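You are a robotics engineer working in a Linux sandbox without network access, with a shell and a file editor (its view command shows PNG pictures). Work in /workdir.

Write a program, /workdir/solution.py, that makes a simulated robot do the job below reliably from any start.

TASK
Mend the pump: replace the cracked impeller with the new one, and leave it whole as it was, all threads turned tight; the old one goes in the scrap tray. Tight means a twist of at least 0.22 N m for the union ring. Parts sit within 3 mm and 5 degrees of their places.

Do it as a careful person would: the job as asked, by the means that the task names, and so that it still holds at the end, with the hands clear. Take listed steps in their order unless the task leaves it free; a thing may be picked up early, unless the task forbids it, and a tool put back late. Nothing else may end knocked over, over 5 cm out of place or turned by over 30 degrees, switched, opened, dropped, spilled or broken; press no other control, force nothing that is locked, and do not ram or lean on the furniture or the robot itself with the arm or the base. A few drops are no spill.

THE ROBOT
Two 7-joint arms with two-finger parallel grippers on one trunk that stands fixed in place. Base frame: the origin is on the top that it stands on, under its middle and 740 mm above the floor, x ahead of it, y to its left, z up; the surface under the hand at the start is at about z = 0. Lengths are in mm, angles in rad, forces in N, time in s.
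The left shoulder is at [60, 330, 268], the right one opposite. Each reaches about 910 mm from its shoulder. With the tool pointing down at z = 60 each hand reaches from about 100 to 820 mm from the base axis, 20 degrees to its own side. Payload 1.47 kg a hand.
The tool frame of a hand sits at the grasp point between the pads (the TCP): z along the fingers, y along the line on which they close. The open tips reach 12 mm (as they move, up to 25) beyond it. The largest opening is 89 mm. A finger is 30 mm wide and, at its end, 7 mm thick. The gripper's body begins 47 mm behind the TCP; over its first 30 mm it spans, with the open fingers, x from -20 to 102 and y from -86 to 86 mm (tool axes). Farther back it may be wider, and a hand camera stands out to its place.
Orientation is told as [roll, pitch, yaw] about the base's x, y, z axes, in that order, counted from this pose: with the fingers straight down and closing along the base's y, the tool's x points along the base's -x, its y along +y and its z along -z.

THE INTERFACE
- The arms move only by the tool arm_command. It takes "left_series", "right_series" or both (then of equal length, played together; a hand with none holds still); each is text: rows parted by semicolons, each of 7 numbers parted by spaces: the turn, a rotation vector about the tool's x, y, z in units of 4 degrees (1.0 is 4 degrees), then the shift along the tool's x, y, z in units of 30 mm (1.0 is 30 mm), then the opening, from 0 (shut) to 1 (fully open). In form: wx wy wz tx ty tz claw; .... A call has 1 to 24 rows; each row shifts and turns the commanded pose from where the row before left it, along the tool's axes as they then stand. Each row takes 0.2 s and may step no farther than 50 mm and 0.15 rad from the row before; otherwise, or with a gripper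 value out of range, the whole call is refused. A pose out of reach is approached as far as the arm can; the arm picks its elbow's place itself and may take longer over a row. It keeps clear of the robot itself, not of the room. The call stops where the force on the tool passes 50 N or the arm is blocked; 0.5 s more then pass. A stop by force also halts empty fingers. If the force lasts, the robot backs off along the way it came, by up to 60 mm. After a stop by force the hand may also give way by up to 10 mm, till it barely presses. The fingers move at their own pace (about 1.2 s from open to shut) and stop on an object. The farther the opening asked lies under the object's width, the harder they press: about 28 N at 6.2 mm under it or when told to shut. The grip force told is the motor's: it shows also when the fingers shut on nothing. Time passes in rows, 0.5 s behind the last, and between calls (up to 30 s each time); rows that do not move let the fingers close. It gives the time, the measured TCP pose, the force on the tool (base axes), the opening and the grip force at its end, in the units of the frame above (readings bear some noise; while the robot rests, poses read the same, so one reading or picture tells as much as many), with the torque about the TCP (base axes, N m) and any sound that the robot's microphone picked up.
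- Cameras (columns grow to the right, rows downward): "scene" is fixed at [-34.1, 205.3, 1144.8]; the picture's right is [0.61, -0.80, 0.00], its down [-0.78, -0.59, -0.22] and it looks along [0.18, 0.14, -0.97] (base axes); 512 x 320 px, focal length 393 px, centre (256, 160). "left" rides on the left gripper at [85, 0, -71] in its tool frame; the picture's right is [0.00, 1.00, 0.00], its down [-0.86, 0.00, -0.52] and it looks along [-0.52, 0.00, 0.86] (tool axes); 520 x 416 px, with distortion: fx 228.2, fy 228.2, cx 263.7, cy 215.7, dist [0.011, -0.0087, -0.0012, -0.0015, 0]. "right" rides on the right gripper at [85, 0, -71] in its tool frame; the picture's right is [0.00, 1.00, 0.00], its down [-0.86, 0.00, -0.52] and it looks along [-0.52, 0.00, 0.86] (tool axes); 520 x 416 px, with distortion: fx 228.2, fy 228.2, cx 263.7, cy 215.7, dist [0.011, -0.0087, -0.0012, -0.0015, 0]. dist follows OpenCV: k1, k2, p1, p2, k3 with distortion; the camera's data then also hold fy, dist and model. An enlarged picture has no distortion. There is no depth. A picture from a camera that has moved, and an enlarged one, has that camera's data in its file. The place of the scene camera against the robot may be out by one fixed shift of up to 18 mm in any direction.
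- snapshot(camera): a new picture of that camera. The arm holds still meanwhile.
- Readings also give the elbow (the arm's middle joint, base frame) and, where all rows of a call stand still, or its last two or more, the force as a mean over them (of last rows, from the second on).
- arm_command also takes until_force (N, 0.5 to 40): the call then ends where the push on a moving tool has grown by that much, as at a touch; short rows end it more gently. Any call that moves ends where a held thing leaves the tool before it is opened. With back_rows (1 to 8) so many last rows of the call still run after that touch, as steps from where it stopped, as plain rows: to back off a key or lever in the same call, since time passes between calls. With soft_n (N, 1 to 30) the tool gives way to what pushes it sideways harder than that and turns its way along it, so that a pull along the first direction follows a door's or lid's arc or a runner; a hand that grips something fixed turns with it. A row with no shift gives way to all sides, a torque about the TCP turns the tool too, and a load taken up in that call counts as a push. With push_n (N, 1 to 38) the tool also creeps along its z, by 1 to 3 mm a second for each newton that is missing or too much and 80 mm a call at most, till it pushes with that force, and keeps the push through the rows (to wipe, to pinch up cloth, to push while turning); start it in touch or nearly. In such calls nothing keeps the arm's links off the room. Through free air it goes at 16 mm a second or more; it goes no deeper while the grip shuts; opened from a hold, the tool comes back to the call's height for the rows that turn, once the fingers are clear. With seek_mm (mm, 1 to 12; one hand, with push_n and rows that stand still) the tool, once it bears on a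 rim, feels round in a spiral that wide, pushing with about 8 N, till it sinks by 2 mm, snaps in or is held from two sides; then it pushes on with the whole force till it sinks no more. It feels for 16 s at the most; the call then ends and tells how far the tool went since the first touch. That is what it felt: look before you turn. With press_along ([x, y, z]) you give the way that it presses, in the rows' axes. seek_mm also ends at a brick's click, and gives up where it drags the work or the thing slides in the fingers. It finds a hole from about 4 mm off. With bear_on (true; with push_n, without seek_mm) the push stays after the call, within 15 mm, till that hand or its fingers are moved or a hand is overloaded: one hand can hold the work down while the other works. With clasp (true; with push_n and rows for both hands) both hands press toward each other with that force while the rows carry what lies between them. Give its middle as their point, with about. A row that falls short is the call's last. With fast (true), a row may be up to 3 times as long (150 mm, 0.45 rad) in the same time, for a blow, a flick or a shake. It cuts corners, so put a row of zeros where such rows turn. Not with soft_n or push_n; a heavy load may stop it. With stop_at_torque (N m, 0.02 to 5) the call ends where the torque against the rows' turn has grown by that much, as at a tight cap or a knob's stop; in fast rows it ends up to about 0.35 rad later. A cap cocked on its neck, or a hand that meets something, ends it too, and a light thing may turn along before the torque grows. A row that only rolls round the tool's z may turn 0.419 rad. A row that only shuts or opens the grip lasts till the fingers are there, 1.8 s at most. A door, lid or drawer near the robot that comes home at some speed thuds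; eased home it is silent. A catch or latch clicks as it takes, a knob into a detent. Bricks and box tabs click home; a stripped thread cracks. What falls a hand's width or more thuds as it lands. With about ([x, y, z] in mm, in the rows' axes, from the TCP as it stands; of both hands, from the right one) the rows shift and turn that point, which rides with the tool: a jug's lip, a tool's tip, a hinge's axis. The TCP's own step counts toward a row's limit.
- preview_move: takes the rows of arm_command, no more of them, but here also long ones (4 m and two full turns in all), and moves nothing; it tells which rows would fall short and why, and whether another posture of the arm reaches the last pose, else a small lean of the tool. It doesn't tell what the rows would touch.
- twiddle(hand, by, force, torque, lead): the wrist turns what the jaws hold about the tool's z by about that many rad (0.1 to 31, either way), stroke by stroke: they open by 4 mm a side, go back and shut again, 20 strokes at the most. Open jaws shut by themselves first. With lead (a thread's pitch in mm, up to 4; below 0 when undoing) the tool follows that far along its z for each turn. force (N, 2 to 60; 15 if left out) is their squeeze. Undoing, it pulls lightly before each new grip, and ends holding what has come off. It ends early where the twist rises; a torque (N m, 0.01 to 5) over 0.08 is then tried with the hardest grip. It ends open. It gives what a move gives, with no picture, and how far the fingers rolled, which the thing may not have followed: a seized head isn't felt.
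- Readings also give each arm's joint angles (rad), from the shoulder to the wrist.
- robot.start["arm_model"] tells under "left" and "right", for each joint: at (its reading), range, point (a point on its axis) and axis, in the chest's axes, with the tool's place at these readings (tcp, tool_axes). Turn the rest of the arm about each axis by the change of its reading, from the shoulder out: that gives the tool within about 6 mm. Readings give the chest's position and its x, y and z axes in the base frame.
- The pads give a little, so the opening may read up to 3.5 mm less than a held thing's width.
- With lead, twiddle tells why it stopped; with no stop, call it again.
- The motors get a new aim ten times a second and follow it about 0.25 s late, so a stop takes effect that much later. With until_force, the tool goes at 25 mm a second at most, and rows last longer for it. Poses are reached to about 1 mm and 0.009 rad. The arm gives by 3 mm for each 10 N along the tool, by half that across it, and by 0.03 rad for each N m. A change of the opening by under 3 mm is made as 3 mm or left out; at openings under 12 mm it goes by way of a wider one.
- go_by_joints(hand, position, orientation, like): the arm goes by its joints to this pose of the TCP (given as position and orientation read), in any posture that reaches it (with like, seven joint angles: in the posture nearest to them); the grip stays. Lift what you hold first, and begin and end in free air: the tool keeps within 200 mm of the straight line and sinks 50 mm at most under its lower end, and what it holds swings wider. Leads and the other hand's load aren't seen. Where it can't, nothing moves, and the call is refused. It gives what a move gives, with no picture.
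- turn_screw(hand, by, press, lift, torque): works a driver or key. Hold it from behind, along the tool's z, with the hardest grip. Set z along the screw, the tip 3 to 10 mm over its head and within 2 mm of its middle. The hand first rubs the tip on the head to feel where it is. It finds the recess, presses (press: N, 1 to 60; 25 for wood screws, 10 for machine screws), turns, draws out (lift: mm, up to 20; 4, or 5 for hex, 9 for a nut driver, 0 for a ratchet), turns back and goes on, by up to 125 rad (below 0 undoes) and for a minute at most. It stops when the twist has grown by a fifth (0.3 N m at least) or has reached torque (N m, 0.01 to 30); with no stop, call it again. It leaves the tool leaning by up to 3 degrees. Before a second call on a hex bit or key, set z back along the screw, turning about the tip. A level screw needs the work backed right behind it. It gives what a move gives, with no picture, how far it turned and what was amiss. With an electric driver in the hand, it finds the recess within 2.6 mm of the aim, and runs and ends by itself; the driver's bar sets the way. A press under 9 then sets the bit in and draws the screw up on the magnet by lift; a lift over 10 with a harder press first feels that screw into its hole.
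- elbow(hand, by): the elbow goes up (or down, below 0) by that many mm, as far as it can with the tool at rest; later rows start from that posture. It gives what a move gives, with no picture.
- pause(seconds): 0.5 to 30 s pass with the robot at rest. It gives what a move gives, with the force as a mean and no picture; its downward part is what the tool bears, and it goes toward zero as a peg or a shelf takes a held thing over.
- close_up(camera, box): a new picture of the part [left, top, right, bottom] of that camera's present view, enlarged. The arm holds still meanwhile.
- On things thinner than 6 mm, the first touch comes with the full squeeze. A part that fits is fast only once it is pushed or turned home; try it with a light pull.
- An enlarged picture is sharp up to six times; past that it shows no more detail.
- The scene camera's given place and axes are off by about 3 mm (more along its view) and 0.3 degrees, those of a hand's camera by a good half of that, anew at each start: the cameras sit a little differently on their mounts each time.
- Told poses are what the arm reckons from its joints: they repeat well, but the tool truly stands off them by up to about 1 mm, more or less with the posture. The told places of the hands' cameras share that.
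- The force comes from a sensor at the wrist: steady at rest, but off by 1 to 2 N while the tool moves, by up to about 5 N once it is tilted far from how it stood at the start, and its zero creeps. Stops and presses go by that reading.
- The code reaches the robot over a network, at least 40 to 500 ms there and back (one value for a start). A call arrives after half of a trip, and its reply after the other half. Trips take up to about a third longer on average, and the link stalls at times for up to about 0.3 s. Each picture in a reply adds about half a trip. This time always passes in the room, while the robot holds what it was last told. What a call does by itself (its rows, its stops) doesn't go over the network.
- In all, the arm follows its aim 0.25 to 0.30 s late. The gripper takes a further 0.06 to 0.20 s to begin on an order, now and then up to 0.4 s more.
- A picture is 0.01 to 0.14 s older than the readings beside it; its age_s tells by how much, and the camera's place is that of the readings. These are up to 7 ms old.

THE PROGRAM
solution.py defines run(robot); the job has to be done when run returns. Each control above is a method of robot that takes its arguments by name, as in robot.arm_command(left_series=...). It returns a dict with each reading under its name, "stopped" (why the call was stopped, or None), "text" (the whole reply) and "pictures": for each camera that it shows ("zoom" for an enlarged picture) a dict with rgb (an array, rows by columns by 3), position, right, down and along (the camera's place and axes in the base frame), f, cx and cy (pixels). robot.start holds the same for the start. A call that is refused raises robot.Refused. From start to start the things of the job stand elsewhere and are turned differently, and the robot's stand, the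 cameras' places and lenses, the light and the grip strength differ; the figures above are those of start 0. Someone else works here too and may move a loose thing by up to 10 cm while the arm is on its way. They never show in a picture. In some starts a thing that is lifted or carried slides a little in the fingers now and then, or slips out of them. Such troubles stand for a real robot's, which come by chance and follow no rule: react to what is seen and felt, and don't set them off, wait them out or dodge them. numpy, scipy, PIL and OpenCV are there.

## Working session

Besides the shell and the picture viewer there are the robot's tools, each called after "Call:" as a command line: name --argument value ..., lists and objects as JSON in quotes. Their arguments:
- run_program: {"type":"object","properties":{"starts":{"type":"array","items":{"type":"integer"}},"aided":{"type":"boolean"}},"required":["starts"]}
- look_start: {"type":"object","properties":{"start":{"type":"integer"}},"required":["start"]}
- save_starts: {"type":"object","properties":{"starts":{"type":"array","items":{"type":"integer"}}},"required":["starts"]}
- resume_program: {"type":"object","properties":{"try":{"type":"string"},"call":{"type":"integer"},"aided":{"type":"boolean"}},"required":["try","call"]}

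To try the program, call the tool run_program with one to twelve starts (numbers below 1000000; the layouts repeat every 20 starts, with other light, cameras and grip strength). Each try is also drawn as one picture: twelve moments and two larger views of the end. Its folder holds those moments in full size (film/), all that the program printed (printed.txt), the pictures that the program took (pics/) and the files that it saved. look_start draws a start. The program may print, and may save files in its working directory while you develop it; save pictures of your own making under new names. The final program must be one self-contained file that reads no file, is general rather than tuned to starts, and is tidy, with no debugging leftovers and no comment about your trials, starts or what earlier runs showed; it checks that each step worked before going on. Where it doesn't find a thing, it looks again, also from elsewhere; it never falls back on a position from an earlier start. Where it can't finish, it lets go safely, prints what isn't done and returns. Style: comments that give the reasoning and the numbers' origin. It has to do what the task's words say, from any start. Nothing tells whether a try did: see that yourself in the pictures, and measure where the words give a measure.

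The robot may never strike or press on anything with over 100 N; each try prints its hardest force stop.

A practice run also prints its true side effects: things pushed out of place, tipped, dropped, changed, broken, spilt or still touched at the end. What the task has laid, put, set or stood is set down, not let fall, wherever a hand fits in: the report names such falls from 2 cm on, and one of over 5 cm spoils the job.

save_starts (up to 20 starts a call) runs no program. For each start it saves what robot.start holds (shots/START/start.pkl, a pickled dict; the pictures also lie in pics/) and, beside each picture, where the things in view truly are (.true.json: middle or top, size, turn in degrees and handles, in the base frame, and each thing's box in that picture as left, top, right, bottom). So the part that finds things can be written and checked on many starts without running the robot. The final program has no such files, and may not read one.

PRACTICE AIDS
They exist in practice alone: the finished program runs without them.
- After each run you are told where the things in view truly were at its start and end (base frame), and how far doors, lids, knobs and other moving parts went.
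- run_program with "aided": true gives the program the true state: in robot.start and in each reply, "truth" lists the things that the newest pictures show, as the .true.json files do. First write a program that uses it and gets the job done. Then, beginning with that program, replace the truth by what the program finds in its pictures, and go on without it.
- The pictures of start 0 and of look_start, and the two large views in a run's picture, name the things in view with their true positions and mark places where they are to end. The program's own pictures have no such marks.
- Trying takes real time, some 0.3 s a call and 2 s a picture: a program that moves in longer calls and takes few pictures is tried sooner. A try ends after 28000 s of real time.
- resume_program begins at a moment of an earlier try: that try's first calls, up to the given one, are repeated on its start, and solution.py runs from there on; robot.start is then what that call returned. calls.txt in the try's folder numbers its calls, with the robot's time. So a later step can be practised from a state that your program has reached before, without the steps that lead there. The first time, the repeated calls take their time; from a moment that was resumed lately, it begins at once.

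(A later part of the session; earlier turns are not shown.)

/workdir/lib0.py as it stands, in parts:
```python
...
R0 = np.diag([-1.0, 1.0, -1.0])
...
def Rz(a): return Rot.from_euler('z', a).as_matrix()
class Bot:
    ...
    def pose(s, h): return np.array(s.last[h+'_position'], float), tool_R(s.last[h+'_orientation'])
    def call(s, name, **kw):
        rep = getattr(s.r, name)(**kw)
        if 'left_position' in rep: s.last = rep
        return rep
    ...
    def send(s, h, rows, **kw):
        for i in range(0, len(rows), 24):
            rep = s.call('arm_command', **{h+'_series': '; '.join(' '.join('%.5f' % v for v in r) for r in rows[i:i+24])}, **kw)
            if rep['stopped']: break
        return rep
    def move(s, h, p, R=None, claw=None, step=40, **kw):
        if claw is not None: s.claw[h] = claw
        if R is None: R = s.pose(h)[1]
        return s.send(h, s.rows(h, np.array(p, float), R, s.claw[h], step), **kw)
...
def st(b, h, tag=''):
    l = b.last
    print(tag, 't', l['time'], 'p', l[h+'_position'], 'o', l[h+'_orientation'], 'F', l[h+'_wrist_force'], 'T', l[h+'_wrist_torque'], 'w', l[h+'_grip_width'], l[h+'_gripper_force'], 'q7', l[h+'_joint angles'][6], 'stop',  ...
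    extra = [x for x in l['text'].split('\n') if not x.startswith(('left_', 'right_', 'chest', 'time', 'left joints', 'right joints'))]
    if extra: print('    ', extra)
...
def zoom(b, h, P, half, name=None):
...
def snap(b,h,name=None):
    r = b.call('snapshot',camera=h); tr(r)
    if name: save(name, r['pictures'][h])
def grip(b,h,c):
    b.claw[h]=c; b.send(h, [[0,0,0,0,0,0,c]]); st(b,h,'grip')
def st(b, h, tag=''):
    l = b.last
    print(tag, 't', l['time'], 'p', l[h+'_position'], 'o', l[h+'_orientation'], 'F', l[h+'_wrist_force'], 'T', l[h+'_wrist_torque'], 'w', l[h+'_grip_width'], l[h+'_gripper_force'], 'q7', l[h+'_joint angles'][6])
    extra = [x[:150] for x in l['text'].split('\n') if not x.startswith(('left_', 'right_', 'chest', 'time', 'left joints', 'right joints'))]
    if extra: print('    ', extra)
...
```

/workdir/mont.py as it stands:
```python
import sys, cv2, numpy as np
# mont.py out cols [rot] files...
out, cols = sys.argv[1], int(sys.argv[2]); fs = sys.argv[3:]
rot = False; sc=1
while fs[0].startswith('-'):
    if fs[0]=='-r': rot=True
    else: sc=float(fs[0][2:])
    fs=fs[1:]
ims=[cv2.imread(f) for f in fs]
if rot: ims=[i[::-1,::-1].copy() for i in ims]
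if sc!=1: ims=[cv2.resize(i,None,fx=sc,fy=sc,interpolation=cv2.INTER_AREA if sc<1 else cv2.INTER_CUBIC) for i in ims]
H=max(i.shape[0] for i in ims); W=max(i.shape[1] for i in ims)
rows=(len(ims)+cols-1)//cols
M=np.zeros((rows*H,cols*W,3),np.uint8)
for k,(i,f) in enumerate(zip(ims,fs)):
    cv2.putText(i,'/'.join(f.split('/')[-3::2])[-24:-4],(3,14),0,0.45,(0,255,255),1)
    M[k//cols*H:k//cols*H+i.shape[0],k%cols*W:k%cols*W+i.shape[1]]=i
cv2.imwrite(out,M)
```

Call:
resume_program --try "004_start0" --call 65 --aided true

```text
start 0: the program ran to its end; ended at 259 s after 43 calls; force stops 0; side effects: hb impeller is still touched; picture: runs/005_start0/film.png
truly, at the start (base frame, mm): new impeller middle [235.0, 33.0, 24.0], turned -63.0 degrees; pump cover middle [340.0, 150.0, 133.0], turned -90.0 degrees; union ring middle [340.0, 150.0, 111.0], turned -90.0 degrees; scrap top [55.0, 610.0, 4.0], turned -91.0 degrees; leaflet middle [601.0, 59.0, 133.0], turned -108.0 degrees
truly, at the end (base frame, mm): new impeller middle [340.0, 150.0, 140.0], turned -63.0 degrees; pump cover middle [421.0, 330.0, 27.0], turned -89.0 degrees; union ring middle [300.0, 330.0, 9.0], turned 0.0 degrees; cracked impeller middle [380.0, 423.0, 24.0], turned -89.0 degrees; scrap top [55.0, 610.0, 4.0], turned -91.0 degrees; leaflet middle [601.0, 59.0, 133.0], turned -108.0 degrees
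', [421.0, 330.0, 27.0], -89.0, 0), ('uni', [300.0, 330.0, 9.0], 0.0, 0), ('cra', [381.0, 422.0, 40.0], -90.0, 4)]
 t 231.4 p [380.4, 421.0, 59.8] o [0.002, 0.0, -1.573] F [-0.2, 0.5, 0.6] T [-0.07, 0.0, 0.0] w 14.0 28.3 q7 1.255
     ["stopped in row 5 (left hand): the force on the tool changed by as much as was asked; the commanded pose now lies on the row's line, as far along as th"]
       [('new', [235.0, 33.0, 24.0], -63.0, 0), ('pum', [421.0, 330.0, 27.0], -89.0, 0), ('uni', [300.0, 330.0, 9.0], 0.0, 0), ('cra', [381.0, 421.0, 25.0], -90.0, 4)]
grip t 233.3 p [380.3, 421.0, 59.8] o [0.002, 0.0, -1.573] F [-0.1, 0.6, 0.0] T [-0.07, -0.01, 0.0] w 35.6 0.1 q7 1.253
       [('new', [235.0, 33.0, 24.0], -63.0, 0), ('pum', [421.0, 330.0, 27.0], -89.0, 0), ('uni', [300.0, 330.0, 9.0], 0.0, 0), ('cra', [380.0, 423.0, 24.0], -89.0, 0)]
 t 235.4 p [380.6, 419.4, 199.9] o [-0.002, 0.0, -1.571] F [-0.5, 0.2, 0.1] T [-0.01, -0.07, 0.0] w 88.8 0.0 q7 1.223
 t 237.6 p [339.0, 149.1, 199.3] o [-0.002, 0.002, -1.571] F [-0.3, -0.2, 1.0] T [0.04, -0.03, 0.0] w 88.8 0.0 q7 1.826
 t 239.0 p [341.1, 70.9, 161.1] o [-0.003, 0.002, -1.569] F [0.1, -0.1, 0.7] T [0.03, 0.02, 0.0] w 88.8 0.0 q7 2.059
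 t 240.9 p [339.6, 150.6, 199.1] o [0.002, -0.005, -1.571] F [-0.4, 0.2, 0.3] T [-0.01, -0.05, 0.0] w 88.8 0.0 q7 1.819
 t 244.8 p [229.4, 128.6, 125.2] o [0.002, -0.494, -1.578] F [-0.7, 0.1, 0.4] T [0.02, -0.07, 0.06] w 88.8 0.0 q7 1.499
     ["left hand out of reach, approached as far as the arm can: row 5 (row 5: the arm would meet the robot's body; short by 19.0 mm and 0.122 rad)"]
 t 248.3 p [234.7, 32.5, 120.6] o [-0.01, 0.002, -1.576] F [-0.4, -0.3, 0.2] T [0.04, -0.05, 0.0] w 88.8 0.1 q7 2.131
       [('new', [235.0, 33.0, 24.0], -63.0, 0)]
 t 251.1 p [234.9, 33.6, 58.8] o [0.0, -0.002, -1.571] F [-0.3, -0.3, 0.7] T [0.05, -0.03, 0.0] w 31.5 0.0 q7 2.19
grip t 252.7 p [235.0, 33.6, 58.9] o [0.0, -0.002, -1.569] F [-0.2, -0.1, 0.6] T [0.03, -0.02, 0.0] w 14.0 28.1 q7 2.19
       [('new', [235.0, 33.0, 24.0], -63.0, 0)]
 t 255.6 p [233.9, 32.0, 200.0] o [0.002, -0.002, -1.569] F [-0.4, -0.1, 0.0] T [0.02, -0.05, -0.01] w 14.0 28.0 q7 2.143
       [('new', [235.0, 31.0, 165.0], -63.0, 0)]
 t 257.9 p [340.7, 150.2, 199.9] o [0.0, -0.002, -1.569] F [-0.2, -0.1, 0.0] T [0.02, -0.02, 0.0] w 14.0 27.6 q7 1.819
 t 258.9 p [339.5, 149.9, 174.9] o [0.0, -0.002, -1.569] F [-0.9, 0.1, 0.1] T [-0.02, -0.11, 0.01] w 14.0 28.2 q7 1.822
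       [('new', [340.0, 150.0, 140.0], -63.0, 0)]
```

```bash
cd /workdir; R=runs/005_start0; cut -c1-190 $R/printed.txt | head -18; python3 mont.py pics/a.png 3 -r $R/a?.png
```

```text
 t 206.4 p [339.8, 149.4, 160.0] o [0.0, 0.002, -1.574] F [0.0, -0.1, 0.5] T [0.03, 0.0, 0.0] w 31.5 0.0 q7 1.798
 t 207.8 p [340.1, 150.8, 136.7] o [-0.002, 0.002, -1.566] F [-0.2, -0.4, 0.2] T [0.07, -0.03, 0.0] w 31.5 0.1 q7 1.812
grip t 209.5 p [339.9, 150.6, 136.9] o [-0.002, 0.002, -1.566] F [-0.6, 0.1, 1.0] T [-0.02, 0.01, 0.0] w 14.0 27.7 q7 1.812
       [('new', [235.0, 33.0, 24.0], -63.0, 0), ('cra', [340.0, 150.0, 102.0], -90.0, 0)]
 t 210.9 p [339.8, 150.7, 137.0] o [0.0, -0.002, -1.573] F [-1.0, 2.1, -1.3] T [0.1, 0.07, 0.04] w 14.0 28.0 q7 1.801
 t 212.2 p [339.8, 150.6, 137.0] o [-0.002, -0.002, -1.573] F [-0.5, 3.0, -5.3] T [0.14, 0.02, 0.0] w 14.0 28.5 q7 1.803
 t 213.6 p [339.1, 150.1, 137.3] o [0.005, 0.009, -1.564] F [2.9, 1.6, -13.1] T [0.05, -0.11, 0.0] w 14.0 28.4 q7 1.822
 t 215.2 p [339.9, 150.1, 143.8] o [-0.004, 0.004, -1.573] F [-0.6, 2.9, -14.9] T [0.08, 0.05, 0.0] w 14.0 27.6 q7 1.806
 t 216.6 p [341.3, 148.5, 154.1] o [0.004, -0.01, -1.573] F [-6.2, 2.5, 0.5] T [0.07, 0.26, -0.01] w 14.0 27.5 q7 1.794
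 t 217.8 p [340.5, 149.7, 153.9] o [0.0, -0.005, -1.572] F [-0.4, -1.0, 0.0] T [-0.01, -0.06, 0.0] w 14.0 27.7 q7 1.796
 t 219.5 p [339.6, 150.5, 159.4] o [0.0, -0.003, -1.572] F [0.1, -0.2, -0.1] T [0.04, 0.03, 0.0] w 14.0 27.8 q7 1.796
 t 221.5 p [340.3, 150.4, 170.6] o [0.002, 0.009, -1.572] F [-0.2, -0.4, 0.0] T [0.06, -0.02, 0.0] w 14.0 27.7 q7 1.805
 t 222.8 p [340.2, 149.8, 220.1] o [-0.004, -0.002, -1.571] F [-0.5, 0.0, -0.8] T [0.01, -0.07, -0.01] w 14.0 27.9 q7 1.794
       [('new', [235.0, 33.0, 24.0], -63.0, 0), ('cra', [340.0, 150.0, 185.0], -90.0, 4)]
 t 226.7 p [378.9, 419.0, 219.9] o [0.002, -0.002, -1.564] F [-0.3, 0.1, 0.2] T [-0.01, -0.03, 0.0] w 14.0 27.7 q7 1.222
 t 229.1 p [380.4, 421.3, 74.7] o [0.004, 0.0, -1.573] F [0.1, -0.2, -0.2] T [0.03, 0.03, 0.0] w 14.0 27.8 q7 1.243
       [('new', [235.0, 33.0, 24.0], -63.0, 0), ('pum', [421.0, 330.0, 27.0], -89.0, 0), ('uni', [300.0, 330.0, 9.0], 0.0, 0), ('cra', [381.0, 422.0, 40.0], -90.0, 4)]
 t 231.4 p [380.4, 421.0, 59.8] o [0.002, 0.0, -1.573] F [-0.2, 0.5, 0.6] T [-0.07, 0.0, 0.0] w 14.0 28.3 q7 1.255
```

View /workdir/pics/a.png

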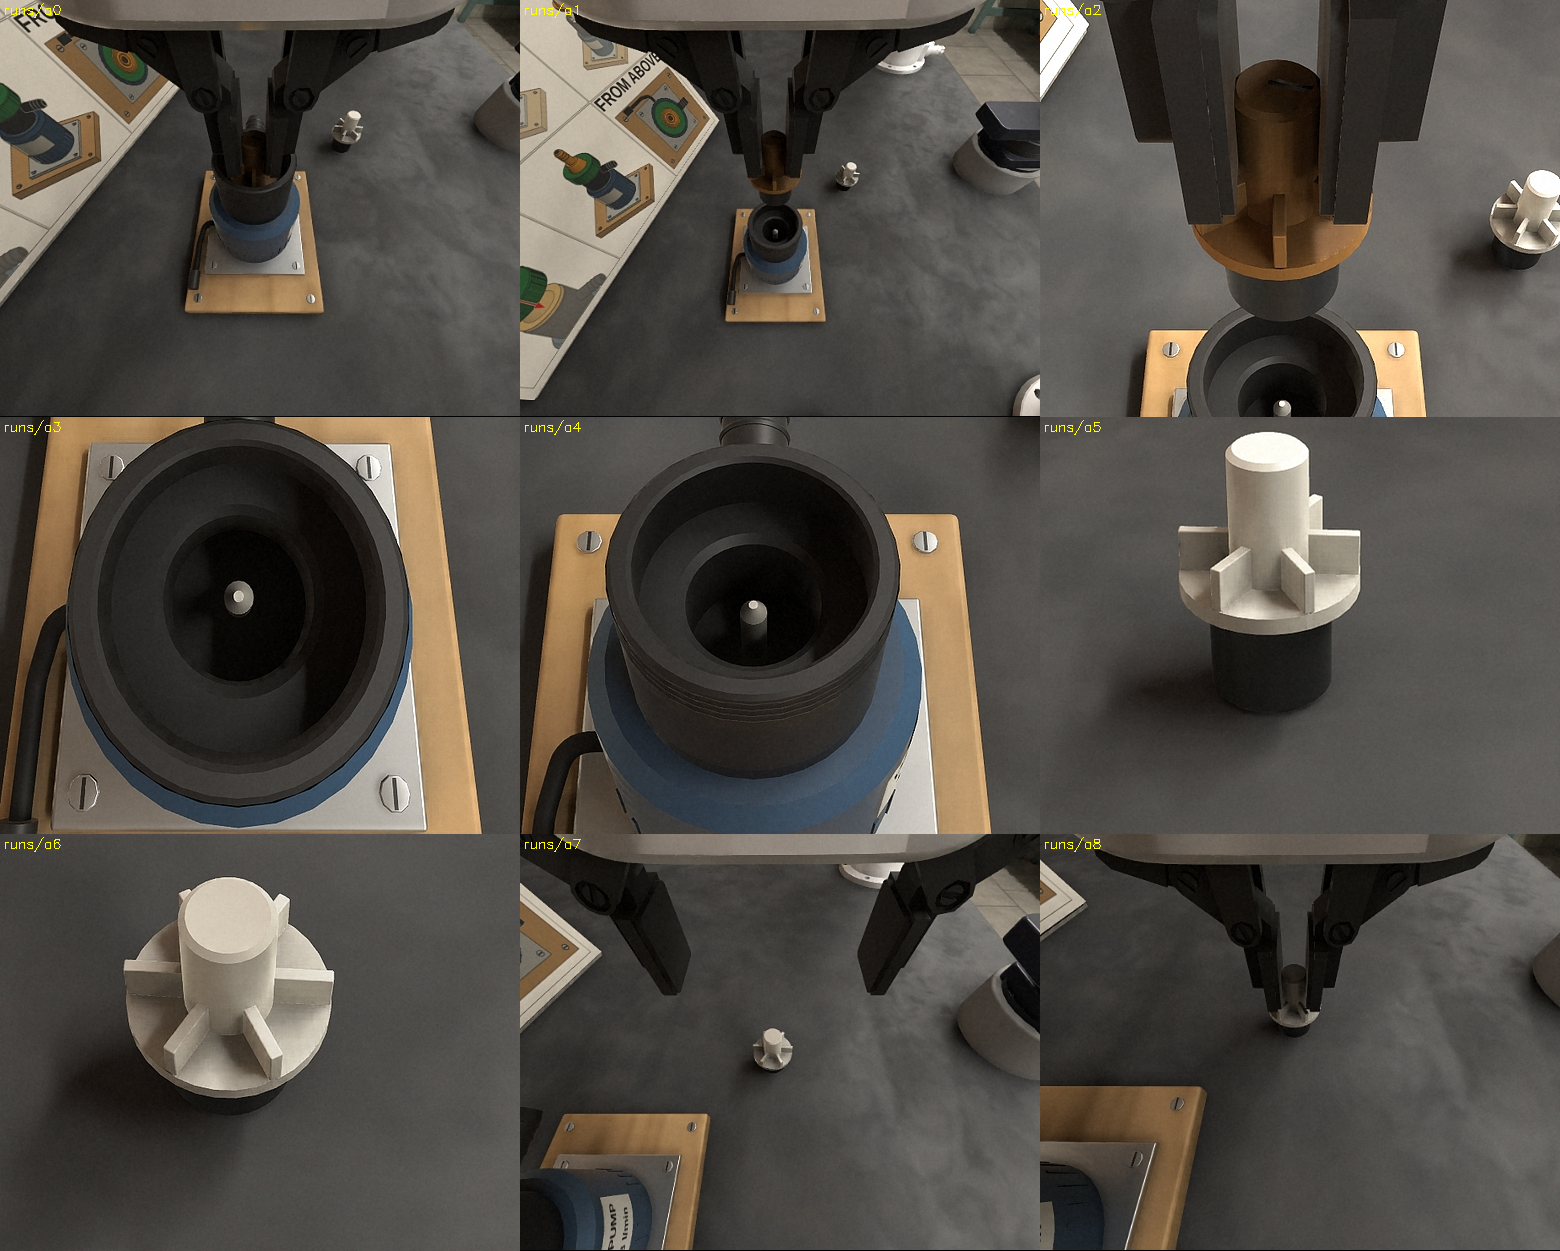

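```bash
cd /workdir; cat lib0.py > solution.py; cat >> solution.py <<'E'
def run(robot):
    b = Bot(robot); h='left'; b.claw[h]=0
    R=Rz(-np.pi/2)@R0
    b.move(h,[340,150,160],R,step=10); st(b,h)
    for z in (156,153,150,147,144,141,139,137,135,133, 131,129):
        b.move(h,[340,150,z],R,step=2); st(b,h); 
        if b.last[h+'_wrist_force'][2]>35: break
    snap(b,h)
    b.move(h,[340,150,b.pose(h)[0][2]],R,step=2); st(b,h)
    grip(b,h,0.35); snap(b,h)
    b.move(h,[340,150,200],R); zoom(b,h,[340,150,110],35,'a0')
    b.move(h,[421,330,200],R,claw=0.45)
    b.move(h,[421,330,54],R); st(b,h)
    grip(b,h,0.0); snap(b,h,'a1')
    b.move(h,[421,330,200],R); b.move(h,[340,150,200],R); b.move(h,[340,150,170],R); st(b,h); snap(b,h)
    b.move(h,[340,150,152],R,until_force=6,step=2); st(b,h); snap(b,h)
    b.move(h,[340,150,152],R,until_force=12,step=2); st(b,h); snap(b,h)
    grip(b,h,0.45); snap(b,h)
    b.move(h,[340,150,220],R); zoom(b,h,[340,150,120],35,'a2')
    b.move(h,[300,330,220],R,claw=0.9)
    b.move(h,[300,330,24],R); st(b,h)
    grip(b,h,0.5); snap(b,h,'a3')
    b.move(h,[300,330,200],R); b.move(h,[340,150,200],R); b.move(h,[340,150,145],R,step=10); st(b,h); snap(b,h)
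    b.move(h,[340,150,120],R,until_force=6,step=2); st(b,h); snap(b,h)
E
```

```text
(no output)
```

Call:
resume_program --try "005_start0" --call 108 --aided true

```text
start 0: the program ran to its end; ended at 320 s after 44 calls; force stops 0; side effects: hb union is still touched; picture: runs/006_start0/film.png
truly, at the start (base frame, mm): new impeller middle [235.0, 33.0, 24.0], turned -63.0 degrees; pump cover middle [340.0, 150.0, 133.0], turned -90.0 degrees; union ring middle [340.0, 150.0, 111.0], turned -90.0 degrees; scrap top [55.0, 610.0, 4.0], turned -91.0 degrees; leaflet middle [601.0, 59.0, 133.0], turned -108.0 degrees
truly, at the end (base frame, mm): pump cover middle [340.0, 150.0, 133.0], turned -90.0 degrees; union ring middle [340.0, 150.0, 119.0], turned 4.0 degrees; cracked impeller middle [380.0, 423.0, 24.0], turned -89.0 degrees; scrap top [55.0, 610.0, 4.0], turned -91.0 degrees; leaflet middle [601.0, 59.0, 133.0], turned -108.0 degrees
 27.0], -89.0, 0), ('uni', [300.0, 330.0, 9.0], 0.0, 0), ('cra', [380.0, 423.0, 24.0], -89.0, 0)]
 t 291.9 p [339.6, 150.5, 170.0] o [-0.002, -0.002, -1.574] F [0.1, 0.1, 0.0] T [0.0, 0.03, 0.01] w 14.7 28.6 q7 1.815
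       [('new', [340.0, 150.0, 102.0], -63.0, 1), ('pum', [340.0, 151.0, 144.0], -90.0, 0), ('uni', [300.0, 330.0, 9.0], 0.0, 0)]
 t 295.0 p [339.8, 149.9, 159.1] o [-0.002, -0.002, -1.574] F [-0.5, 0.4, 1.3] T [-0.03, -0.03, 0.01] w 14.7 27.5 q7 1.82
     ["stopped in row 9 (left hand): the force on the tool changed by as much as was asked; the commanded pose now lies on the row's line, as far along as th"]
       [('new', [340.0, 150.0, 102.0], -63.0, 1), ('pum', [340.0, 150.0, 133.0], -90.0, 0), ('uni', [300.0, 330.0, 9.0], 0.0, 0)]
 t 297.2 p [340.1, 150.2, 159.0] o [0.0, -0.002, -1.564] F [-0.2, -0.1, 1.0] T [0.07, -0.01, 0.01] w 14.7 28.2 q7 1.827
     ["stopped in row 4 (left hand): the force on the tool changed by as much as was asked; the commanded pose now lies on the row's line, as far along as th"]
       [('new', [340.0, 150.0, 102.0], -63.0, 1), ('pum', [340.0, 151.0, 133.0], -89.0, 0), ('uni', [300.0, 330.0, 9.0], 0.0, 0)]
grip t 299.3 p [340.1, 150.0, 159.0] o [0.0, -0.001, -1.566] F [-0.1, -0.3, 0.5] T [0.06, 0.0, 0.0] w 39.6 0.0 q7 1.827
       [('new', [340.0, 150.0, 102.0], -63.0, 1), ('pum', [340.0, 151.0, 133.0], -89.0, 0), ('uni', [300.0, 330.0, 9.0], 0.0, 0)]
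 t 307.4 p [298.4, 330.2, 24.4] o [-0.002, -0.002, -1.567] F [0.2, -0.2, 0.8] T [0.04, 0.04, 0.0] w 79.6 0.1 q7 1.395
grip t 309.0 p [298.4, 330.2, 24.4] o [-0.002, -0.002, -1.567] F [-0.2, -0.2, 1.0] T [0.03, -0.02, 0.0] w 58.0 28.0 q7 1.395
       [('new', [340.0, 150.0, 102.0], -63.0, 1), ('pum', [340.0, 151.0, 133.0], -89.0, 0), ('uni', [299.0, 330.0, 9.0], 0.0, 0), ('cra', [380.0, 423.0, 24.0], -89.0, 0)]
 t 316.9 p [339.6, 148.6, 144.5] o [0.005, -0.002, -1.566] F [-0.4, -0.1, 0.1] T [0.02, -0.04, 0.01] w 58.0 27.9 q7 1.843
       [('new', [340.0, 150.0, 102.0], -63.0, 1), ('pum', [340.0, 151.0, 133.0], -89.0, 0), ('uni', [340.0, 148.0, 129.0], 0.0, 0)]
 t 319.7 p [339.7, 150.2, 134.1] o [0.004, -0.004, -1.564] F [-0.1, -0.3, 1.1] T [0.08, 0.05, 0.03] w 58.0 27.8 q7 1.843
     ["stopped in row 8 (left hand): the force on the tool changed by as much as was asked; the commanded pose now lies on the row's line, as far along as th"]
       [('new', [340.0, 150.0, 102.0], -63.0, 1), ('pum', [340.0, 150.0, 133.0], -90.0, 0), ('uni', [340.0, 150.0, 119.0], 4.0, 0)]
```

```bash
cd /workdir; R=runs/006_start0; cut -c1-190 $R/printed.txt | head -32; tail -1 $R/calls.txt
```

```text
 t 260.6 p [340.0, 150.6, 159.2] o [0.0, 0.003, -1.573] F [-0.3, 0.0, -0.4] T [0.02, -0.04, 0.0] w 14.0 27.9 q7 1.826
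 t 261.8 p [341.0, 149.6, 156.7] o [0.002, 0.001, -1.574] F [-0.1, 0.1, -0.1] T [-0.01, -0.01, 0.0] w 14.0 28.2 q7 1.829
 t 263.1 p [339.5, 149.6, 153.2] o [0.002, 0.001, -1.574] F [-0.3, 0.2, 0.0] T [-0.03, -0.03, 0.0] w 14.0 27.9 q7 1.831
 t 264.3 p [340.1, 150.2, 150.7] o [0.002, 0.002, -1.566] F [-1.3, -0.1, 2.7] T [0.02, -0.05, 0.01] w 14.0 28.0 q7 1.838
 t 265.5 p [340.8, 150.2, 150.0] o [-0.007, -0.002, -1.573] F [-2.0, 1.2, 7.6] T [0.11, 0.08, 0.02] w 14.0 28.3 q7 1.827
 t 267.1 p [340.3, 149.5, 147.0] o [0.003, 0.005, -1.572] F [-3.5, 1.9, 13.7] T [0.1, 0.12, 0.0] w 14.0 27.9 q7 1.838
 t 268.8 p [340.3, 149.9, 141.3] o [0.001, -0.004, -1.564] F [-2.4, 1.1, 14.5] T [0.11, 0.12, 0.01] w 14.0 27.7 q7 1.838
 t 270.0 p [340.2, 150.1, 138.5] o [0.005, -0.003, -1.571] F [-2.3, 1.5, 13.8] T [0.04, 0.07, 0.01] w 14.0 27.6 q7 1.831
 t 271.1 p [340.4, 149.9, 137.2] o [-0.002, 0.0, -1.571] F [0.6, 2.6, 12.5] T [0.06, -0.1, 0.01] w 14.0 28.5 q7 1.838
 t 272.3 p [340.3, 149.8, 137.0] o [-0.002, 0.002, -1.572] F [-2.3, 0.7, 17.1] T [0.07, 0.1, 0.0] w 14.0 28.3 q7 1.838
 t 273.8 p [340.0, 149.6, 135.9] o [0.007, -0.002, -1.571] F [-3.7, 3.6, 24.3] T [0.1, 0.17, -0.01] w 14.0 27.9 q7 1.836
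 t 275.2 p [340.2, 149.8, 135.7] o [0.004, -0.007, -1.574] F [-10.6, 4.9, 36.2] T [-0.08, 0.2, -0.06] w 14.0 28.5 q7 1.827
       [('new', [340.0, 150.0, 102.0], -63.0, 1), ('pum', [421.0, 330.0, 27.0], -89.0, 0), ('uni', [300.0, 330.0, 9.0], 0.0, 0)]
 t 276.7 p [340.2, 149.7, 135.7] o [0.003, -0.005, -1.574] F [-9.1, 6.5, 35.8] T [-0.15, 0.1, 0.0] w 14.0 27.5 q7 1.831
grip t 278.8 p [340.6, 149.7, 136.7] o [0.002, -0.003, -1.573] F [0.8, 0.4, 2.6] T [0.03, 0.04, 0.01] w 30.4 0.0 q7 1.833
       [('new', [340.0, 150.0, 102.0], -63.0, 1), ('pum', [421.0, 330.0, 27.0], -89.0, 0), ('uni', [300.0, 330.0, 9.0], 0.0, 0)]
 t 284.5 p [420.3, 329.1, 53.3] o [-0.004, 0.0, -1.576] F [-0.1, 0.0, 0.5] T [0.01, 0.0, 0.0] w 39.6 0.0 q7 1.562
grip t 286.2 p [420.1, 329.0, 53.2] o [-0.002, 0.0, -1.567] F [0.0, 0.2, 0.5] T [-0.02, 0.01, 0.0] w 14.7 27.4 q7 1.571
       [('new', [340.0, 150.0, 102.0], -63.0, 1), ('pum', [420.0, 330.0, 27.0], -89.0, 0), ('uni', [300.0, 330.0, 9.0], 0.0, 0), ('cra', [380.0, 423.0, 24.0], -89.0, 0)]
 t 291.9 p [339.6, 150.5, 170.0] o [-0.002, -0.002, -1.574] F [0.1, 0.1, 0.0] T [0.0, 0.03, 0.01] w 14.7 28.6 q7 1.815
       [('new', [340.0, 150.0, 102.0], -63.0, 1), ('pum', [340.0, 151.0, 144.0], -90.0, 0), ('uni', [300.0, 330.0, 9.0], 0.0, 0)]
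 t 295.0 p [339.8, 149.9, 159.1] o [-0.002, -0.002, -1.574] F [-0.5, 0.4, 1.3] T [-0.03, -0.03, 0.01] w 14.7 27.5 q7 1.82
     ["stopped in row 9 (left hand): the force on the tool changed by as much as was asked; the commanded pose now lies on the row's line, as far along as th"]
       [('new', [340.0, 150.0, 102.0], -63.0, 1), ('pum', [340.0, 150.0, 133.0], -90.0, 0), ('uni', [300.0, 330.0, 9.0], 0.0, 0)]
 t 297.2 p [340.1, 150.2, 159.0] o [0.0, -0.002, -1.564] F [-0.2, -0.1, 1.0] T [0.07, -0.01, 0.01] w 14.7 28.2 q7 1.827
     ["stopped in row 4 (left hand): the force on the tool changed by as much as was asked; the commanded pose now lies on the row's line, as far along as th"]
       [('new', [340.0, 150.0, 102.0], -63.0, 1), ('pum', [340.0, 151.0, 133.0], -89.0, 0), ('uni', [300.0, 330.0, 9.0], 0.0, 0)]
grip t 299.3 p [340.1, 150.0, 159.0] o [0.0, -0.001, -1.566] F [-0.1, -0.3, 0.5] T [0.06, 0.0, 0.0] w 39.6 0.0 q7 1.827
       [('new', [340.0, 150.0, 102.0], -63.0, 1), ('pum', [340.0, 151.0, 133.0], -89.0, 0), ('uni', [300.0, 330.0, 9.0], 0.0, 0)]
 t 307.4 p [298.4, 330.2, 24.4] o [-0.002, -0.002, -1.567] F [0.2, -0.2, 0.8] T [0.04, 0.04, 0.0] w 79.6 0.1 q7 1.395
grip t 309.0 p [298.4, 330.2, 24.4] o [-0.002, -0.002, -1.567] F [-0.2, -0.2, 1.0] T [0.03, -0.02, 0.0] w 58.0 28.0 q7 1.395
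       [('new', [340.0, 150.0, 102.0], -63.0, 1), ('pum', [340.0, 151.0, 133.0], -89.0, 0), ('uni', [299.0, 330.0, 9.0], 0.0, 0), ('cra', [380.0, 423.0, 24.0], -89.0, 0)]
152 320.0 s snapshot
```

```bash
cd /workdir; cat lib0.py > solution.py; cat >> solution.py <<'E'
def run(robot):
    b = Bot(robot); h='left'; b.claw[h]=0.5
    z=134.0
    for k in range(16):
        a=np.degrees(np.pi/2/6)/4; dz=2.5/4/6/30
        r=b.send(h,[[0,0,a,0,0,dz,0.5]]*6, stop_at_torque=0.15); st(b,h,'turn%d'%k); 
        if k%3==0: snap(b,h)
        if r['stopped']: break
        z-=2.5/4
        b.send(h,[[0,0,0,0,0,0,0.75]]); b.claw[h]=0.75
        b.send(h,[[0,0,-a*1.5,0,0,0,0.75]]*4)
        b.move(h,[340,150,z],Rz(-np.pi/2)@R0)
        b.send(h,[[0,0,0,0,0,0,0.5]]); b.claw[h]=0.5
    snap(b,h)
    for k in range(10):
        r=b.send(h,[[0,0,0.5,0,0,0,0.5]]+[[0,0,0,0,0,0,0.5]]*3); st(b,h,'more')
        if abs(r[h+'_wrist_torque'][2])>0.5: break
    snap(b,h)
E
```

```text
(no output)
```

Call:
resume_program --try "006_start0" --call 152 --aided true

```text
start 0: the program ran to its end; ended at 421 s after 69 calls; force stops 0; side effects: hb union is still touched; picture: runs/007_start0/film.png
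truly, at the start (base frame, mm): new impeller middle [235.0, 33.0, 24.0], turned -63.0 degrees; pump cover middle [340.0, 150.0, 133.0], turned -90.0 degrees; union ring middle [340.0, 150.0, 111.0], turned -90.0 degrees; scrap top [55.0, 610.0, 4.0], turned -91.0 degrees; leaflet middle [601.0, 59.0, 133.0], turned -108.0 degrees
truly, at the end (base frame, mm): pump cover middle [340.0, 150.0, 133.0], turned -90.0 degrees; union ring middle [340.0, 150.0, 111.0], turned -1.0 degrees; cracked impeller middle [380.0, 423.0, 24.0], turned -89.0 degrees; scrap top [55.0, 610.0, 4.0], turned -91.0 degrees; leaflet middle [601.0, 59.0, 133.0], turned -108.0 degrees
 353.5 p [339.9, 150.0, 130.9] o [0.002, 0.002, 3.138] F [-0.5, 0.3, 0.3] T [-0.14, -0.15, -0.03] w 58.0 27.8 q7 0.405
turn5 t 361.0 p [338.6, 150.0, 130.3] o [-0.002, -0.002, 3.135] F [-1.6, 1.3, 1.1] T [0.09, -0.07, 0.04] w 58.0 28.1 q7 0.405
turn6 t 368.7 p [340.5, 150.2, 129.3] o [0.005, 0.002, 3.131] F [1.0, -1.5, 2.7] T [0.01, -0.02, 0.01] w 58.0 28.1 q7 0.394
       [('pum', [340.0, 150.0, 133.0], -90.0, 0), ('uni', [340.0, 150.0, 114.0], 92.0, 0), ('cra', [380.0, 423.0, 24.0], -89.0, 0)]
turn7 t 376.9 p [339.7, 150.1, 129.4] o [0.003, 0.0, 3.134] F [0.1, -1.0, 0.3] T [0.02, -0.04, 0.04] w 58.0 28.0 q7 0.407
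turn8 t 384.8 p [340.4, 150.1, 128.5] o [0.0, 0.007, 3.137] F [3.7, -0.1, 0.8] T [-0.24, -0.19, 0.04] w 58.0 27.4 q7 0.41
turn9 t 392.7 p [339.7, 150.1, 128.0] o [0.005, -0.001, 3.135] F [-1.1, -0.1, 1.9] T [0.15, -0.03, -0.04] w 58.0 27.7 q7 0.408
       [('pum', [340.0, 150.0, 133.0], -90.0, 0), ('uni', [340.0, 150.0, 112.0], -178.0, 0), ('cra', [380.0, 423.0, 24.0], -89.0, 0)]
turn10 t 400.9 p [339.7, 150.1, 128.1] o [0.0, -0.002, 3.133] F [-1.9, 0.0, 3.8] T [0.07, -0.03, 0.04] w 58.0 28.5 q7 0.41
turn11 t 408.6 p [339.7, 149.9, 126.9] o [-0.003, -0.002, -3.133] F [-0.3, -0.8, 0.5] T [0.2, -0.03, -0.21] w 58.0 28.5 q7 0.436
     ['stopped in row 6 (left hand): the torque grew by the amount asked; the commanded pose is now the measured one']
       [('pum', [340.0, 150.0, 133.0], -90.0, 0), ('uni', [340.0, 150.0, 111.0], 3.0, 0), ('cra', [380.0, 423.0, 24.0], -89.0, 0)]
more t 410.7 p [339.7, 150.0, 126.7] o [-0.002, -0.002, 3.131] F [-0.1, 0.4, 0.7] T [-0.5, 0.0, 0.2] w 58.0 28.4 q7 0.417
more t 412.3 p [339.7, 150.0, 126.6] o [0.0, -0.002, 3.101] F [-0.2, -0.6, 0.9] T [0.43, -0.08, 0.44] w 57.5 28.0 q7 0.387
more t 413.9 p [339.9, 150.0, 126.6] o [0.002, -0.002, 3.063] F [0.1, -0.9, 1.2] T [0.17, 0.0, 0.4] w 57.5 28.3 q7 0.351
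more t 415.6 p [339.8, 150.0, 126.6] o [0.002, -0.002, 3.028] F [0.0, -0.9, 0.4] T [0.06, -0.02, 0.15] w 57.3 28.1 q7 0.318
more t 417.2 p [339.8, 150.0, 126.6] o [0.002, -0.002, 2.991] F [0.3, 1.3, 0.8] T [-0.19, -0.01, 0.31] w 57.3 28.2 q7 0.283
more t 418.8 p [339.7, 150.0, 126.5] o [-0.002, 0.002, 2.964] F [-0.1, -1.2, 0.9] T [0.41, 0.06, 0.4] w 56.8 27.8 q7 0.26
more t 420.5 p [339.8, 150.0, 126.5] o [-0.002, -0.001, 2.934] F [0.1, -0.6, 0.3] T [-0.07, 0.12, 0.6] w 56.8 27.9 q7 0.232
       [('pum', [340.0, 150.0, 133.0], -90.0, 0), ('uni', [340.0, 150.0, 111.0], -1.0, 0), ('cra', [380.0, 423.0, 24.0], -89.0, 0)]
```

```bash
cd /workdir; R=runs/007_start0; cut -c1-190 $R/printed.txt | head -16; tail -1 $R/calls.txt
```

```text
turn0 t 322.2 p [339.8, 150.0, 133.4] o [0.002, 0.005, 3.14] F [-2.3, 2.0, 1.8] T [0.0, -0.04, 0.04] w 58.0 27.9 q7 0.401
       [('pum', [340.0, 150.0, 133.0], -90.0, 0), ('uni', [340.0, 150.0, 118.0], -87.0, 0), ('cra', [380.0, 423.0, 24.0], -89.0, 0)]
turn1 t 330.4 p [340.0, 149.9, 132.8] o [0.005, 0.005, 3.14] F [-0.3, 0.0, 0.7] T [-0.02, -0.08, 0.01] w 58.0 27.6 q7 0.4
turn2 t 338.0 p [339.6, 150.1, 133.2] o [0.0, 0.0, 3.131] F [-0.1, -0.2, 3.9] T [0.29, 0.1, 0.04] w 58.0 28.2 q7 0.396
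turn3 t 345.5 p [339.4, 150.0, 131.9] o [-0.002, 0.0, 3.138] F [0.6, -0.2, 1.3] T [0.02, 0.0, 0.02] w 58.0 27.9 q7 0.412
       [('pum', [340.0, 150.0, 133.0], -90.0, 0), ('uni', [340.0, 150.0, 116.0], 3.0, 0), ('cra', [380.0, 423.0, 24.0], -89.0, 0)]
turn4 t 353.5 p [339.9, 150.0, 130.9] o [0.002, 0.002, 3.138] F [-0.5, 0.3, 0.3] T [-0.14, -0.15, -0.03] w 58.0 27.8 q7 0.405
turn5 t 361.0 p [338.6, 150.0, 130.3] o [-0.002, -0.002, 3.135] F [-1.6, 1.3, 1.1] T [0.09, -0.07, 0.04] w 58.0 28.1 q7 0.405
turn6 t 368.7 p [340.5, 150.2, 129.3] o [0.005, 0.002, 3.131] F [1.0, -1.5, 2.7] T [0.01, -0.02, 0.01] w 58.0 28.1 q7 0.394
       [('pum', [340.0, 150.0, 133.0], -90.0, 0), ('uni', [340.0, 150.0, 114.0], 92.0, 0), ('cra', [380.0, 423.0, 24.0], -89.0, 0)]
turn7 t 376.9 p [339.7, 150.1, 129.4] o [0.003, 0.0, 3.134] F [0.1, -1.0, 0.3] T [0.02, -0.04, 0.04] w 58.0 28.0 q7 0.407
turn8 t 384.8 p [340.4, 150.1, 128.5] o [0.0, 0.007, 3.137] F [3.7, -0.1, 0.8] T [-0.24, -0.19, 0.04] w 58.0 27.4 q7 0.41
turn9 t 392.7 p [339.7, 150.1, 128.0] o [0.005, -0.001, 3.135] F [-1.1, -0.1, 1.9] T [0.15, -0.03, -0.04] w 58.0 27.7 q7 0.408
       [('pum', [340.0, 150.0, 133.0], -90.0, 0), ('uni', [340.0, 150.0, 112.0], -178.0, 0), ('cra', [380.0, 423.0, 24.0], -89.0, 0)]
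turn10 t 400.9 p [339.7, 150.1, 128.1] o [0.0, -0.002, 3.133] F [-1.9, 0.0, 3.8] T [0.07, -0.03, 0.04] w 58.0 28.5 q7 0.41
turn11 t 408.6 p [339.7, 149.9, 126.9] o [-0.003, -0.002, -3.133] F [-0.3, -0.8, 0.5] T [0.2, -0.03, -0.21] w 58.0 28.5 q7 0.436
221 420.8 s snapshot
```

```bash
cd /workdir; cat lib0.py > solution.py; cat >> solution.py <<'E'
def tq(b,h,n=6):
    v=[]
    for i in range(n):
        r=b.call('pause',seconds=0.5); v.append(r[h+'_wrist_torque'][2])
    return v
def run(robot):
    b = Bot(robot); h='left'; b.claw[h]=0.5
    print(tq(b,h))
    print(b.last['text'])
    for k in range(14):
        r=b.send(h,[[0,0,0.75,0,0,0,0.5]]); 
        print(k, r[h+'_orientation'][2], r[h+'_wrist_torque'][2], tq(b,h), r[h+'_grip_width'], [x for x in r['text'].split('\n') if 'sound' in x or 'stop' in x])
        if k%2: snap(b,h)
E
```

```text
(no output)
```

Call:
resume_program --try "007_start0" --call 213 --aided true

```text
start 0: the program ran to its end; ended at 547 s after 111 calls; force stops 0; side effects: hb union is still touched; picture: runs/008_start0/film.png
truly, at the start (base frame, mm): new impeller middle [235.0, 33.0, 24.0], turned -63.0 degrees; pump cover middle [340.0, 150.0, 133.0], turned -90.0 degrees; union ring middle [340.0, 150.0, 111.0], turned -90.0 degrees; scrap top [55.0, 610.0, 4.0], turned -91.0 degrees; leaflet middle [601.0, 59.0, 133.0], turned -108.0 degrees
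truly, at the end (base frame, mm): pump cover middle [340.0, 150.0, 133.0], turned -90.0 degrees; union ring middle [340.0, 150.0, 111.0], turned -3.0 degrees; cracked impeller middle [380.0, 423.0, 24.0], turned -89.0 degrees; scrap top [55.0, 610.0, 4.0], turned -91.0 degrees; leaflet middle [601.0, 59.0, 133.0], turned -108.0 degrees
126.7]
left_orientation: [-0.002, 0.0, -3.126]
left_wrist_force: [-0.4, 0.3, 0.4]
left_mean force: [-0.05, -0.2, 0.46]
left_wrist_torque: [-0.63, -0.05, -0.17]
left_grip_width: 58.0
left_gripper_force: 27.6
left_joint angles: [0.159, -0.335, 0.422, 2.667, 0.187, 0.792, 0.442]
left_elbow: [6.0, 317.0, 561.0]
right_position: [330.1, -300.5, 349.9]
right_orientation: [0.0, 0.0, 0.0]
right_wrist_force: [0.5, -0.9, 0.3]
right_mean force: [0.46, -0.82, 0.4]
right_wrist_torque: [0.13, 0.08, 0.0]
right_grip_width: 88.8
right_gripper_force: 0.1
right_joint angles: [0.574, -0.744, -0.295, 2.283, -0.199, 1.581, -2.789]
right_elbow: [-67.2, -430.9, 518.0]
chest position: [-0.1, -0.3, 268.2]
chest axes: [[1.0, 0.0, 0.0], [0.0, 1.0, 0.0], [0.0, 0.0, 1.0]]
0 3.122 0.52 [-0.09, 0.1, -0.31, 0.19, 0.11, 0.11] 58.0 []
1 3.061 0.12 [0.03, -0.29, -0.15, -0.25, -0.1, -0.22] 57.5 []
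       [('pum', [340.0, 150.0, 133.0], -90.0, 0), ('uni', [340.0, 150.0, 111.0], 4.0, 0), ('cra', [380.0, 423.0, 24.0], -89.0, 0)]
2 3.014 0.16 [-0.07, 0.26, 0.24, -0.06, 0.25, 0.09] 57.3 []
3 2.96 0.17 [0.37, 0.36, -0.26, -0.05, 0.16, -0.25] 56.8 []
       [('pum', [340.0, 150.0, 133.0], -90.0, 0), ('uni', [340.0, 150.0, 111.0], 1.0, 0), ('cra', [380.0, 423.0, 24.0], -89.0, 0)]
4 2.92 0.6 [0.76, 0.43, 0.4, 0.41, 0.0, -0.2] 56.8 []
5 2.883 1.1 [0.92, 0.47, 0.07, 0.04, 0.54, 0.02] 57.3 []
       [('pum', [340.0, 150.0, 133.0], -90.0, 0), ('uni', [340.0, 150.0, 111.0], -3.0, 0), ('cra', [380.0, 423.0, 24.0], -89.0, 0)]
6 2.822 0.94 [0.52, 0.3, 0.18, 0.21, 0.41, 0.16] 57.5 []
7 2.768 0.69 [0.12, 0.42, -0.03, 0.21, 0.38, 0.21] 57.5 []
       [('pum', [340.0, 150.0, 133.0], -90.0, 0), ('uni', [340.0, 150.0, 111.0], -3.0, 0), ('cra', [380.0, 423.0, 24.0], -89.0, 0)]
8 2.705 0.29 [0.13, -0.02, 0.02, 0.22, 0.24, 0.0] 58.0 []
9 2.653 0.58 [-0.01, -0.19, 0.04, -0.22, 0.03, 0.02] 58.0 []
       [('pum', [340.0, 150.0, 133.0], -90.0, 0), ('uni', [340.0, 150.0, 111.0], -3.0, 0), ('cra', [380.0, 423.0, 24.0], -89.0, 0)]
10 2.604 0.5 [0.03, 0.0, -0.37, 0.04, 0.04, -0.1] 57.5 []
11 2.536 0.09 [0.3, -0.36, 0.07, -0.55, 0.24, -0.57] 57.3 []
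       [('pum', [340.0, 150.0, 133.0], -90.0, 0), ('uni', [340.0, 150.0, 111.0], -3.0, 0), ('cra', [380.0, 423.0, 24.0], -89.0, 0)]
12 2.512 0.98 [0.32, 0.07, -0.19, 0.44, 0.43, -0.03] 56.8 []
13 2.458 0.97 [0.8, 0.11, 0.18, 0.16, 0.16, -0.01] 57.3 []
       [('pum', [340.0, 150.0, 133.0], -90.0, 0), ('uni', [340.0, 150.0, 111.0], -3.0, 0), ('cra', [380.0, 423.0, 24.0], -89.0, 0)]
```

```bash
cd /workdir; R=runs/008_start0; cut -c1-190 $R/printed.txt | head -24; tail -1 $R/calls.txt
```

```text
[0.03, -0.04, 0.06, 0.19, -0.19, -0.17]
time: 416.9
left_position: [339.5, 149.9, 126.7]
left_orientation: [-0.002, 0.0, -3.126]
left_wrist_force: [-0.4, 0.3, 0.4]
left_mean force: [-0.05, -0.2, 0.46]
left_wrist_torque: [-0.63, -0.05, -0.17]
left_grip_width: 58.0
left_gripper_force: 27.6
left_joint angles: [0.159, -0.335, 0.422, 2.667, 0.187, 0.792, 0.442]
left_elbow: [6.0, 317.0, 561.0]
right_position: [330.1, -300.5, 349.9]
right_orientation: [0.0, 0.0, 0.0]
right_wrist_force: [0.5, -0.9, 0.3]
right_mean force: [0.46, -0.82, 0.4]
right_wrist_torque: [0.13, 0.08, 0.0]
right_grip_width: 88.8
right_gripper_force: 0.1
right_joint angles: [0.574, -0.744, -0.295, 2.283, -0.199, 1.581, -2.789]
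right_elbow: [-67.2, -430.9, 518.0]
chest position: [-0.1, -0.3, 268.2]
chest axes: [[1.0, 0.0, 0.0], [0.0, 1.0, 0.0], [0.0, 0.0, 1.0]]
0 3.122 0.52 [-0.09, 0.1, -0.31, 0.19, 0.11, 0.11] 58.0 []
1 3.061 0.12 [0.03, -0.29, -0.15, -0.25, -0.1, -0.22] 57.5 []
324 546.9 s snapshot
```

```bash
cd /workdir; cat lib0.py > solution.py; cat >> solution.py <<'E'
def run(robot):
    b = Bot(robot); h='left'; b.claw[h]=0.5
    b.send(h,[[0,0,-2,0,0,0,0.5]]*3); snap(b,h)
    for t in (0.1,0.15,0.22,0.3,0.4,0.5,0.7,1.0,2.0):
        b.call('twiddle',hand=h,by=1.5,force=30,torque=t,lead=2.5); st(b,h,'tw%.2f'%t); snap(b,h)
    b.call('twiddle',hand=h,by=1.5,force=60,torque=5,lead=2.5); st(b,h,'tw'); snap(b,h)
E
```

```text
(no output)
```

Call:
resume_program --try "007_start0" --call 213 --aided true

```text
start 0: the program ran to its end; ended at 544 s after 22 calls; force stops 0; side effects: none; picture: runs/009_start0/film.png
truly, at the start (base frame, mm): new impeller middle [235.0, 33.0, 24.0], turned -63.0 degrees; pump cover middle [340.0, 150.0, 133.0], turned -90.0 degrees; union ring middle [340.0, 150.0, 111.0], turned -90.0 degrees; scrap top [55.0, 610.0, 4.0], turned -91.0 degrees; leaflet middle [601.0, 59.0, 133.0], turned -108.0 degrees
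truly, at the end (base frame, mm): pump cover middle [340.0, 150.0, 133.0], turned -90.0 degrees; union ring middle [340.0, 150.0, 111.0], turned -4.0 degrees; cracked impeller middle [380.0, 423.0, 24.0], turned -89.0 degrees; scrap top [55.0, 610.0, 4.0], turned -91.0 degrees; leaflet middle [601.0, 59.0, 133.0], turned -108.0 degrees
ni', [340.0, 150.0, 111.0], 3.0, 0), ('cra', [380.0, 423.0, 24.0], -89.0, 0)]
tw0.30 t 463.0 p [340.8, 149.7, 125.9] o [0.0, 0.002, 2.941] F [-0.1, -0.5, 0.6] T [0.07, -0.01, 0.0] w 71.3 0.1 q7 0.243
     ['fingers rolled: 0.017', 'strokes: 2', 'stopped: the twist at the wrist rose to the torque asked for']
       [('pum', [340.0, 150.0, 133.0], -90.0, 0), ('uni', [340.0, 150.0, 111.0], -2.0, 0), ('cra', [380.0, 423.0, 24.0], -89.0, 0)]
tw0.40 t 476.0 p [340.3, 149.9, 125.7] o [-0.002, 0.002, 2.903] F [-0.3, -0.3, 0.7] T [0.04, -0.04, 0.0] w 71.3 0.1 q7 0.209
     ['fingers rolled: 0.0', 'strokes: 2', 'stopped: the twist at the wrist rose to the torque asked for']
       [('pum', [340.0, 150.0, 133.0], -90.0, 0), ('uni', [340.0, 150.0, 111.0], -3.0, 0), ('cra', [380.0, 423.0, 24.0], -89.0, 0)]
tw0.50 t 489.1 p [340.5, 149.8, 125.4] o [-0.002, 0.002, 2.897] F [-0.2, -0.5, 0.8] T [0.06, -0.01, 0.0] w 71.3 0.0 q7 0.204
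     ['fingers rolled: 0.0', 'strokes: 2', 'stopped: the twist at the wrist rose to the torque asked for']
       [('pum', [340.0, 150.0, 133.0], -90.0, 0), ('uni', [340.0, 150.0, 111.0], -3.0, 0), ('cra', [380.0, 423.0, 24.0], -89.0, 0)]
tw0.70 t 502.3 p [340.9, 149.8, 125.1] o [-0.002, 0.002, 2.882] F [-0.7, -0.6, 1.0] T [0.08, -0.1, 0.0] w 71.3 0.0 q7 0.192
     ['fingers rolled: 0.0', 'strokes: 2', 'stopped: the twist at the wrist rose to the torque asked for']
       [('pum', [340.0, 150.0, 133.0], -90.0, 0), ('uni', [340.0, 150.0, 111.0], -3.0, 0), ('cra', [380.0, 423.0, 24.0], -89.0, 0)]
tw1.00 t 518.5 p [340.6, 148.2, 125.0] o [0.0, 0.004, 2.003] F [-0.4, -0.6, 1.2] T [0.1, -0.04, 0.0] w 70.8 0.0 q7 -0.641
     ['fingers rolled: 0.873', 'strokes: 2', 'stopped: the twist at the wrist rose to the torque asked for']
       [('pum', [340.0, 150.0, 133.0], -90.0, 0), ('uni', [340.0, 150.0, 111.0], -3.0, 0), ('cra', [380.0, 423.0, 24.0], -89.0, 0)]
tw2.00 t 527.3 p [337.8, 148.0, 125.0] o [-0.003, -0.002, 0.502] F [-0.7, -0.6, 0.7] T [0.08, -0.09, 0.0] w 72.5 0.1 q7 -2.056
     ['fingers rolled: 1.501', 'strokes: 2']
       [('pum', [340.0, 150.0, 133.0], -90.0, 0), ('uni', [340.0, 150.0, 111.0], -4.0, 0), ('cra', [380.0, 423.0, 24.0], -89.0, 0)]
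tw t 543.1 p [341.5, 150.4, 124.7] o [-0.001, 0.003, 0.073] F [-0.8, -0.7, 1.1] T [0.11, -0.11, -0.01] w 71.5 0.1 q7 -2.478
     ['fingers rolled: 1.501', 'strokes: 2']
       [('pum', [340.0, 150.0, 133.0], -90.0, 0), ('uni', [340.0, 150.0, 111.0], -4.0, 0), ('cra', [380.0, 423.0, 24.0], -89.0, 0)]
```

```bash
cd /workdir; R=runs/009_start0; cut -c1-250 $R/printed.txt | head -8; tail -1 $R/calls.txt
```

```text
       [('pum', [340.0, 150.0, 133.0], -90.0, 0), ('uni', [340.0, 150.0, 111.0], 27.0, 0), ('cra', [380.0, 423.0, 24.0], -89.0, 0)]
tw0.10 t 423.3 p [339.8, 150.0, 126.7] o [-0.002, 0.0, -3.123] F [0.1, -0.3, 0.6] T [0.04, 0.02, 0.01] w 72.0 0.0 q7 0.447
     ['fingers rolled: 0.367', 'strokes: 2', 'stopped: the twist at the wrist rose to the torque asked for']
       [('pum', [340.0, 150.0, 133.0], -90.0, 0), ('uni', [340.0, 150.0, 111.0], 6.0, 0), ('cra', [380.0, 423.0, 24.0], -89.0, 0)]
tw0.15 t 436.6 p [340.5, 149.8, 126.4] o [0.0, 0.0, 3.089] F [-0.4, -0.1, 0.7] T [0.02, -0.04, 0.01] w 71.5 0.0 q7 0.379
     ['fingers rolled: 0.035', 'strokes: 2', 'stopped: the twist at the wrist rose to the torque asked for']
       [('pum', [340.0, 150.0, 133.0], -90.0, 0), ('uni', [340.0, 150.0, 111.0], 6.0, 0), ('cra', [380.0, 423.0, 24.0], -89.0, 0)]
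tw0.22 t 449.8 p [340.7, 149.8, 126.1] o [0.002, 0.0, 3.019] F [-0.3, -0.6, 0.7] T [0.09, -0.03, 0.0] w 71.3 0.0 q7 0.312
235 543.4 s snapshot
```

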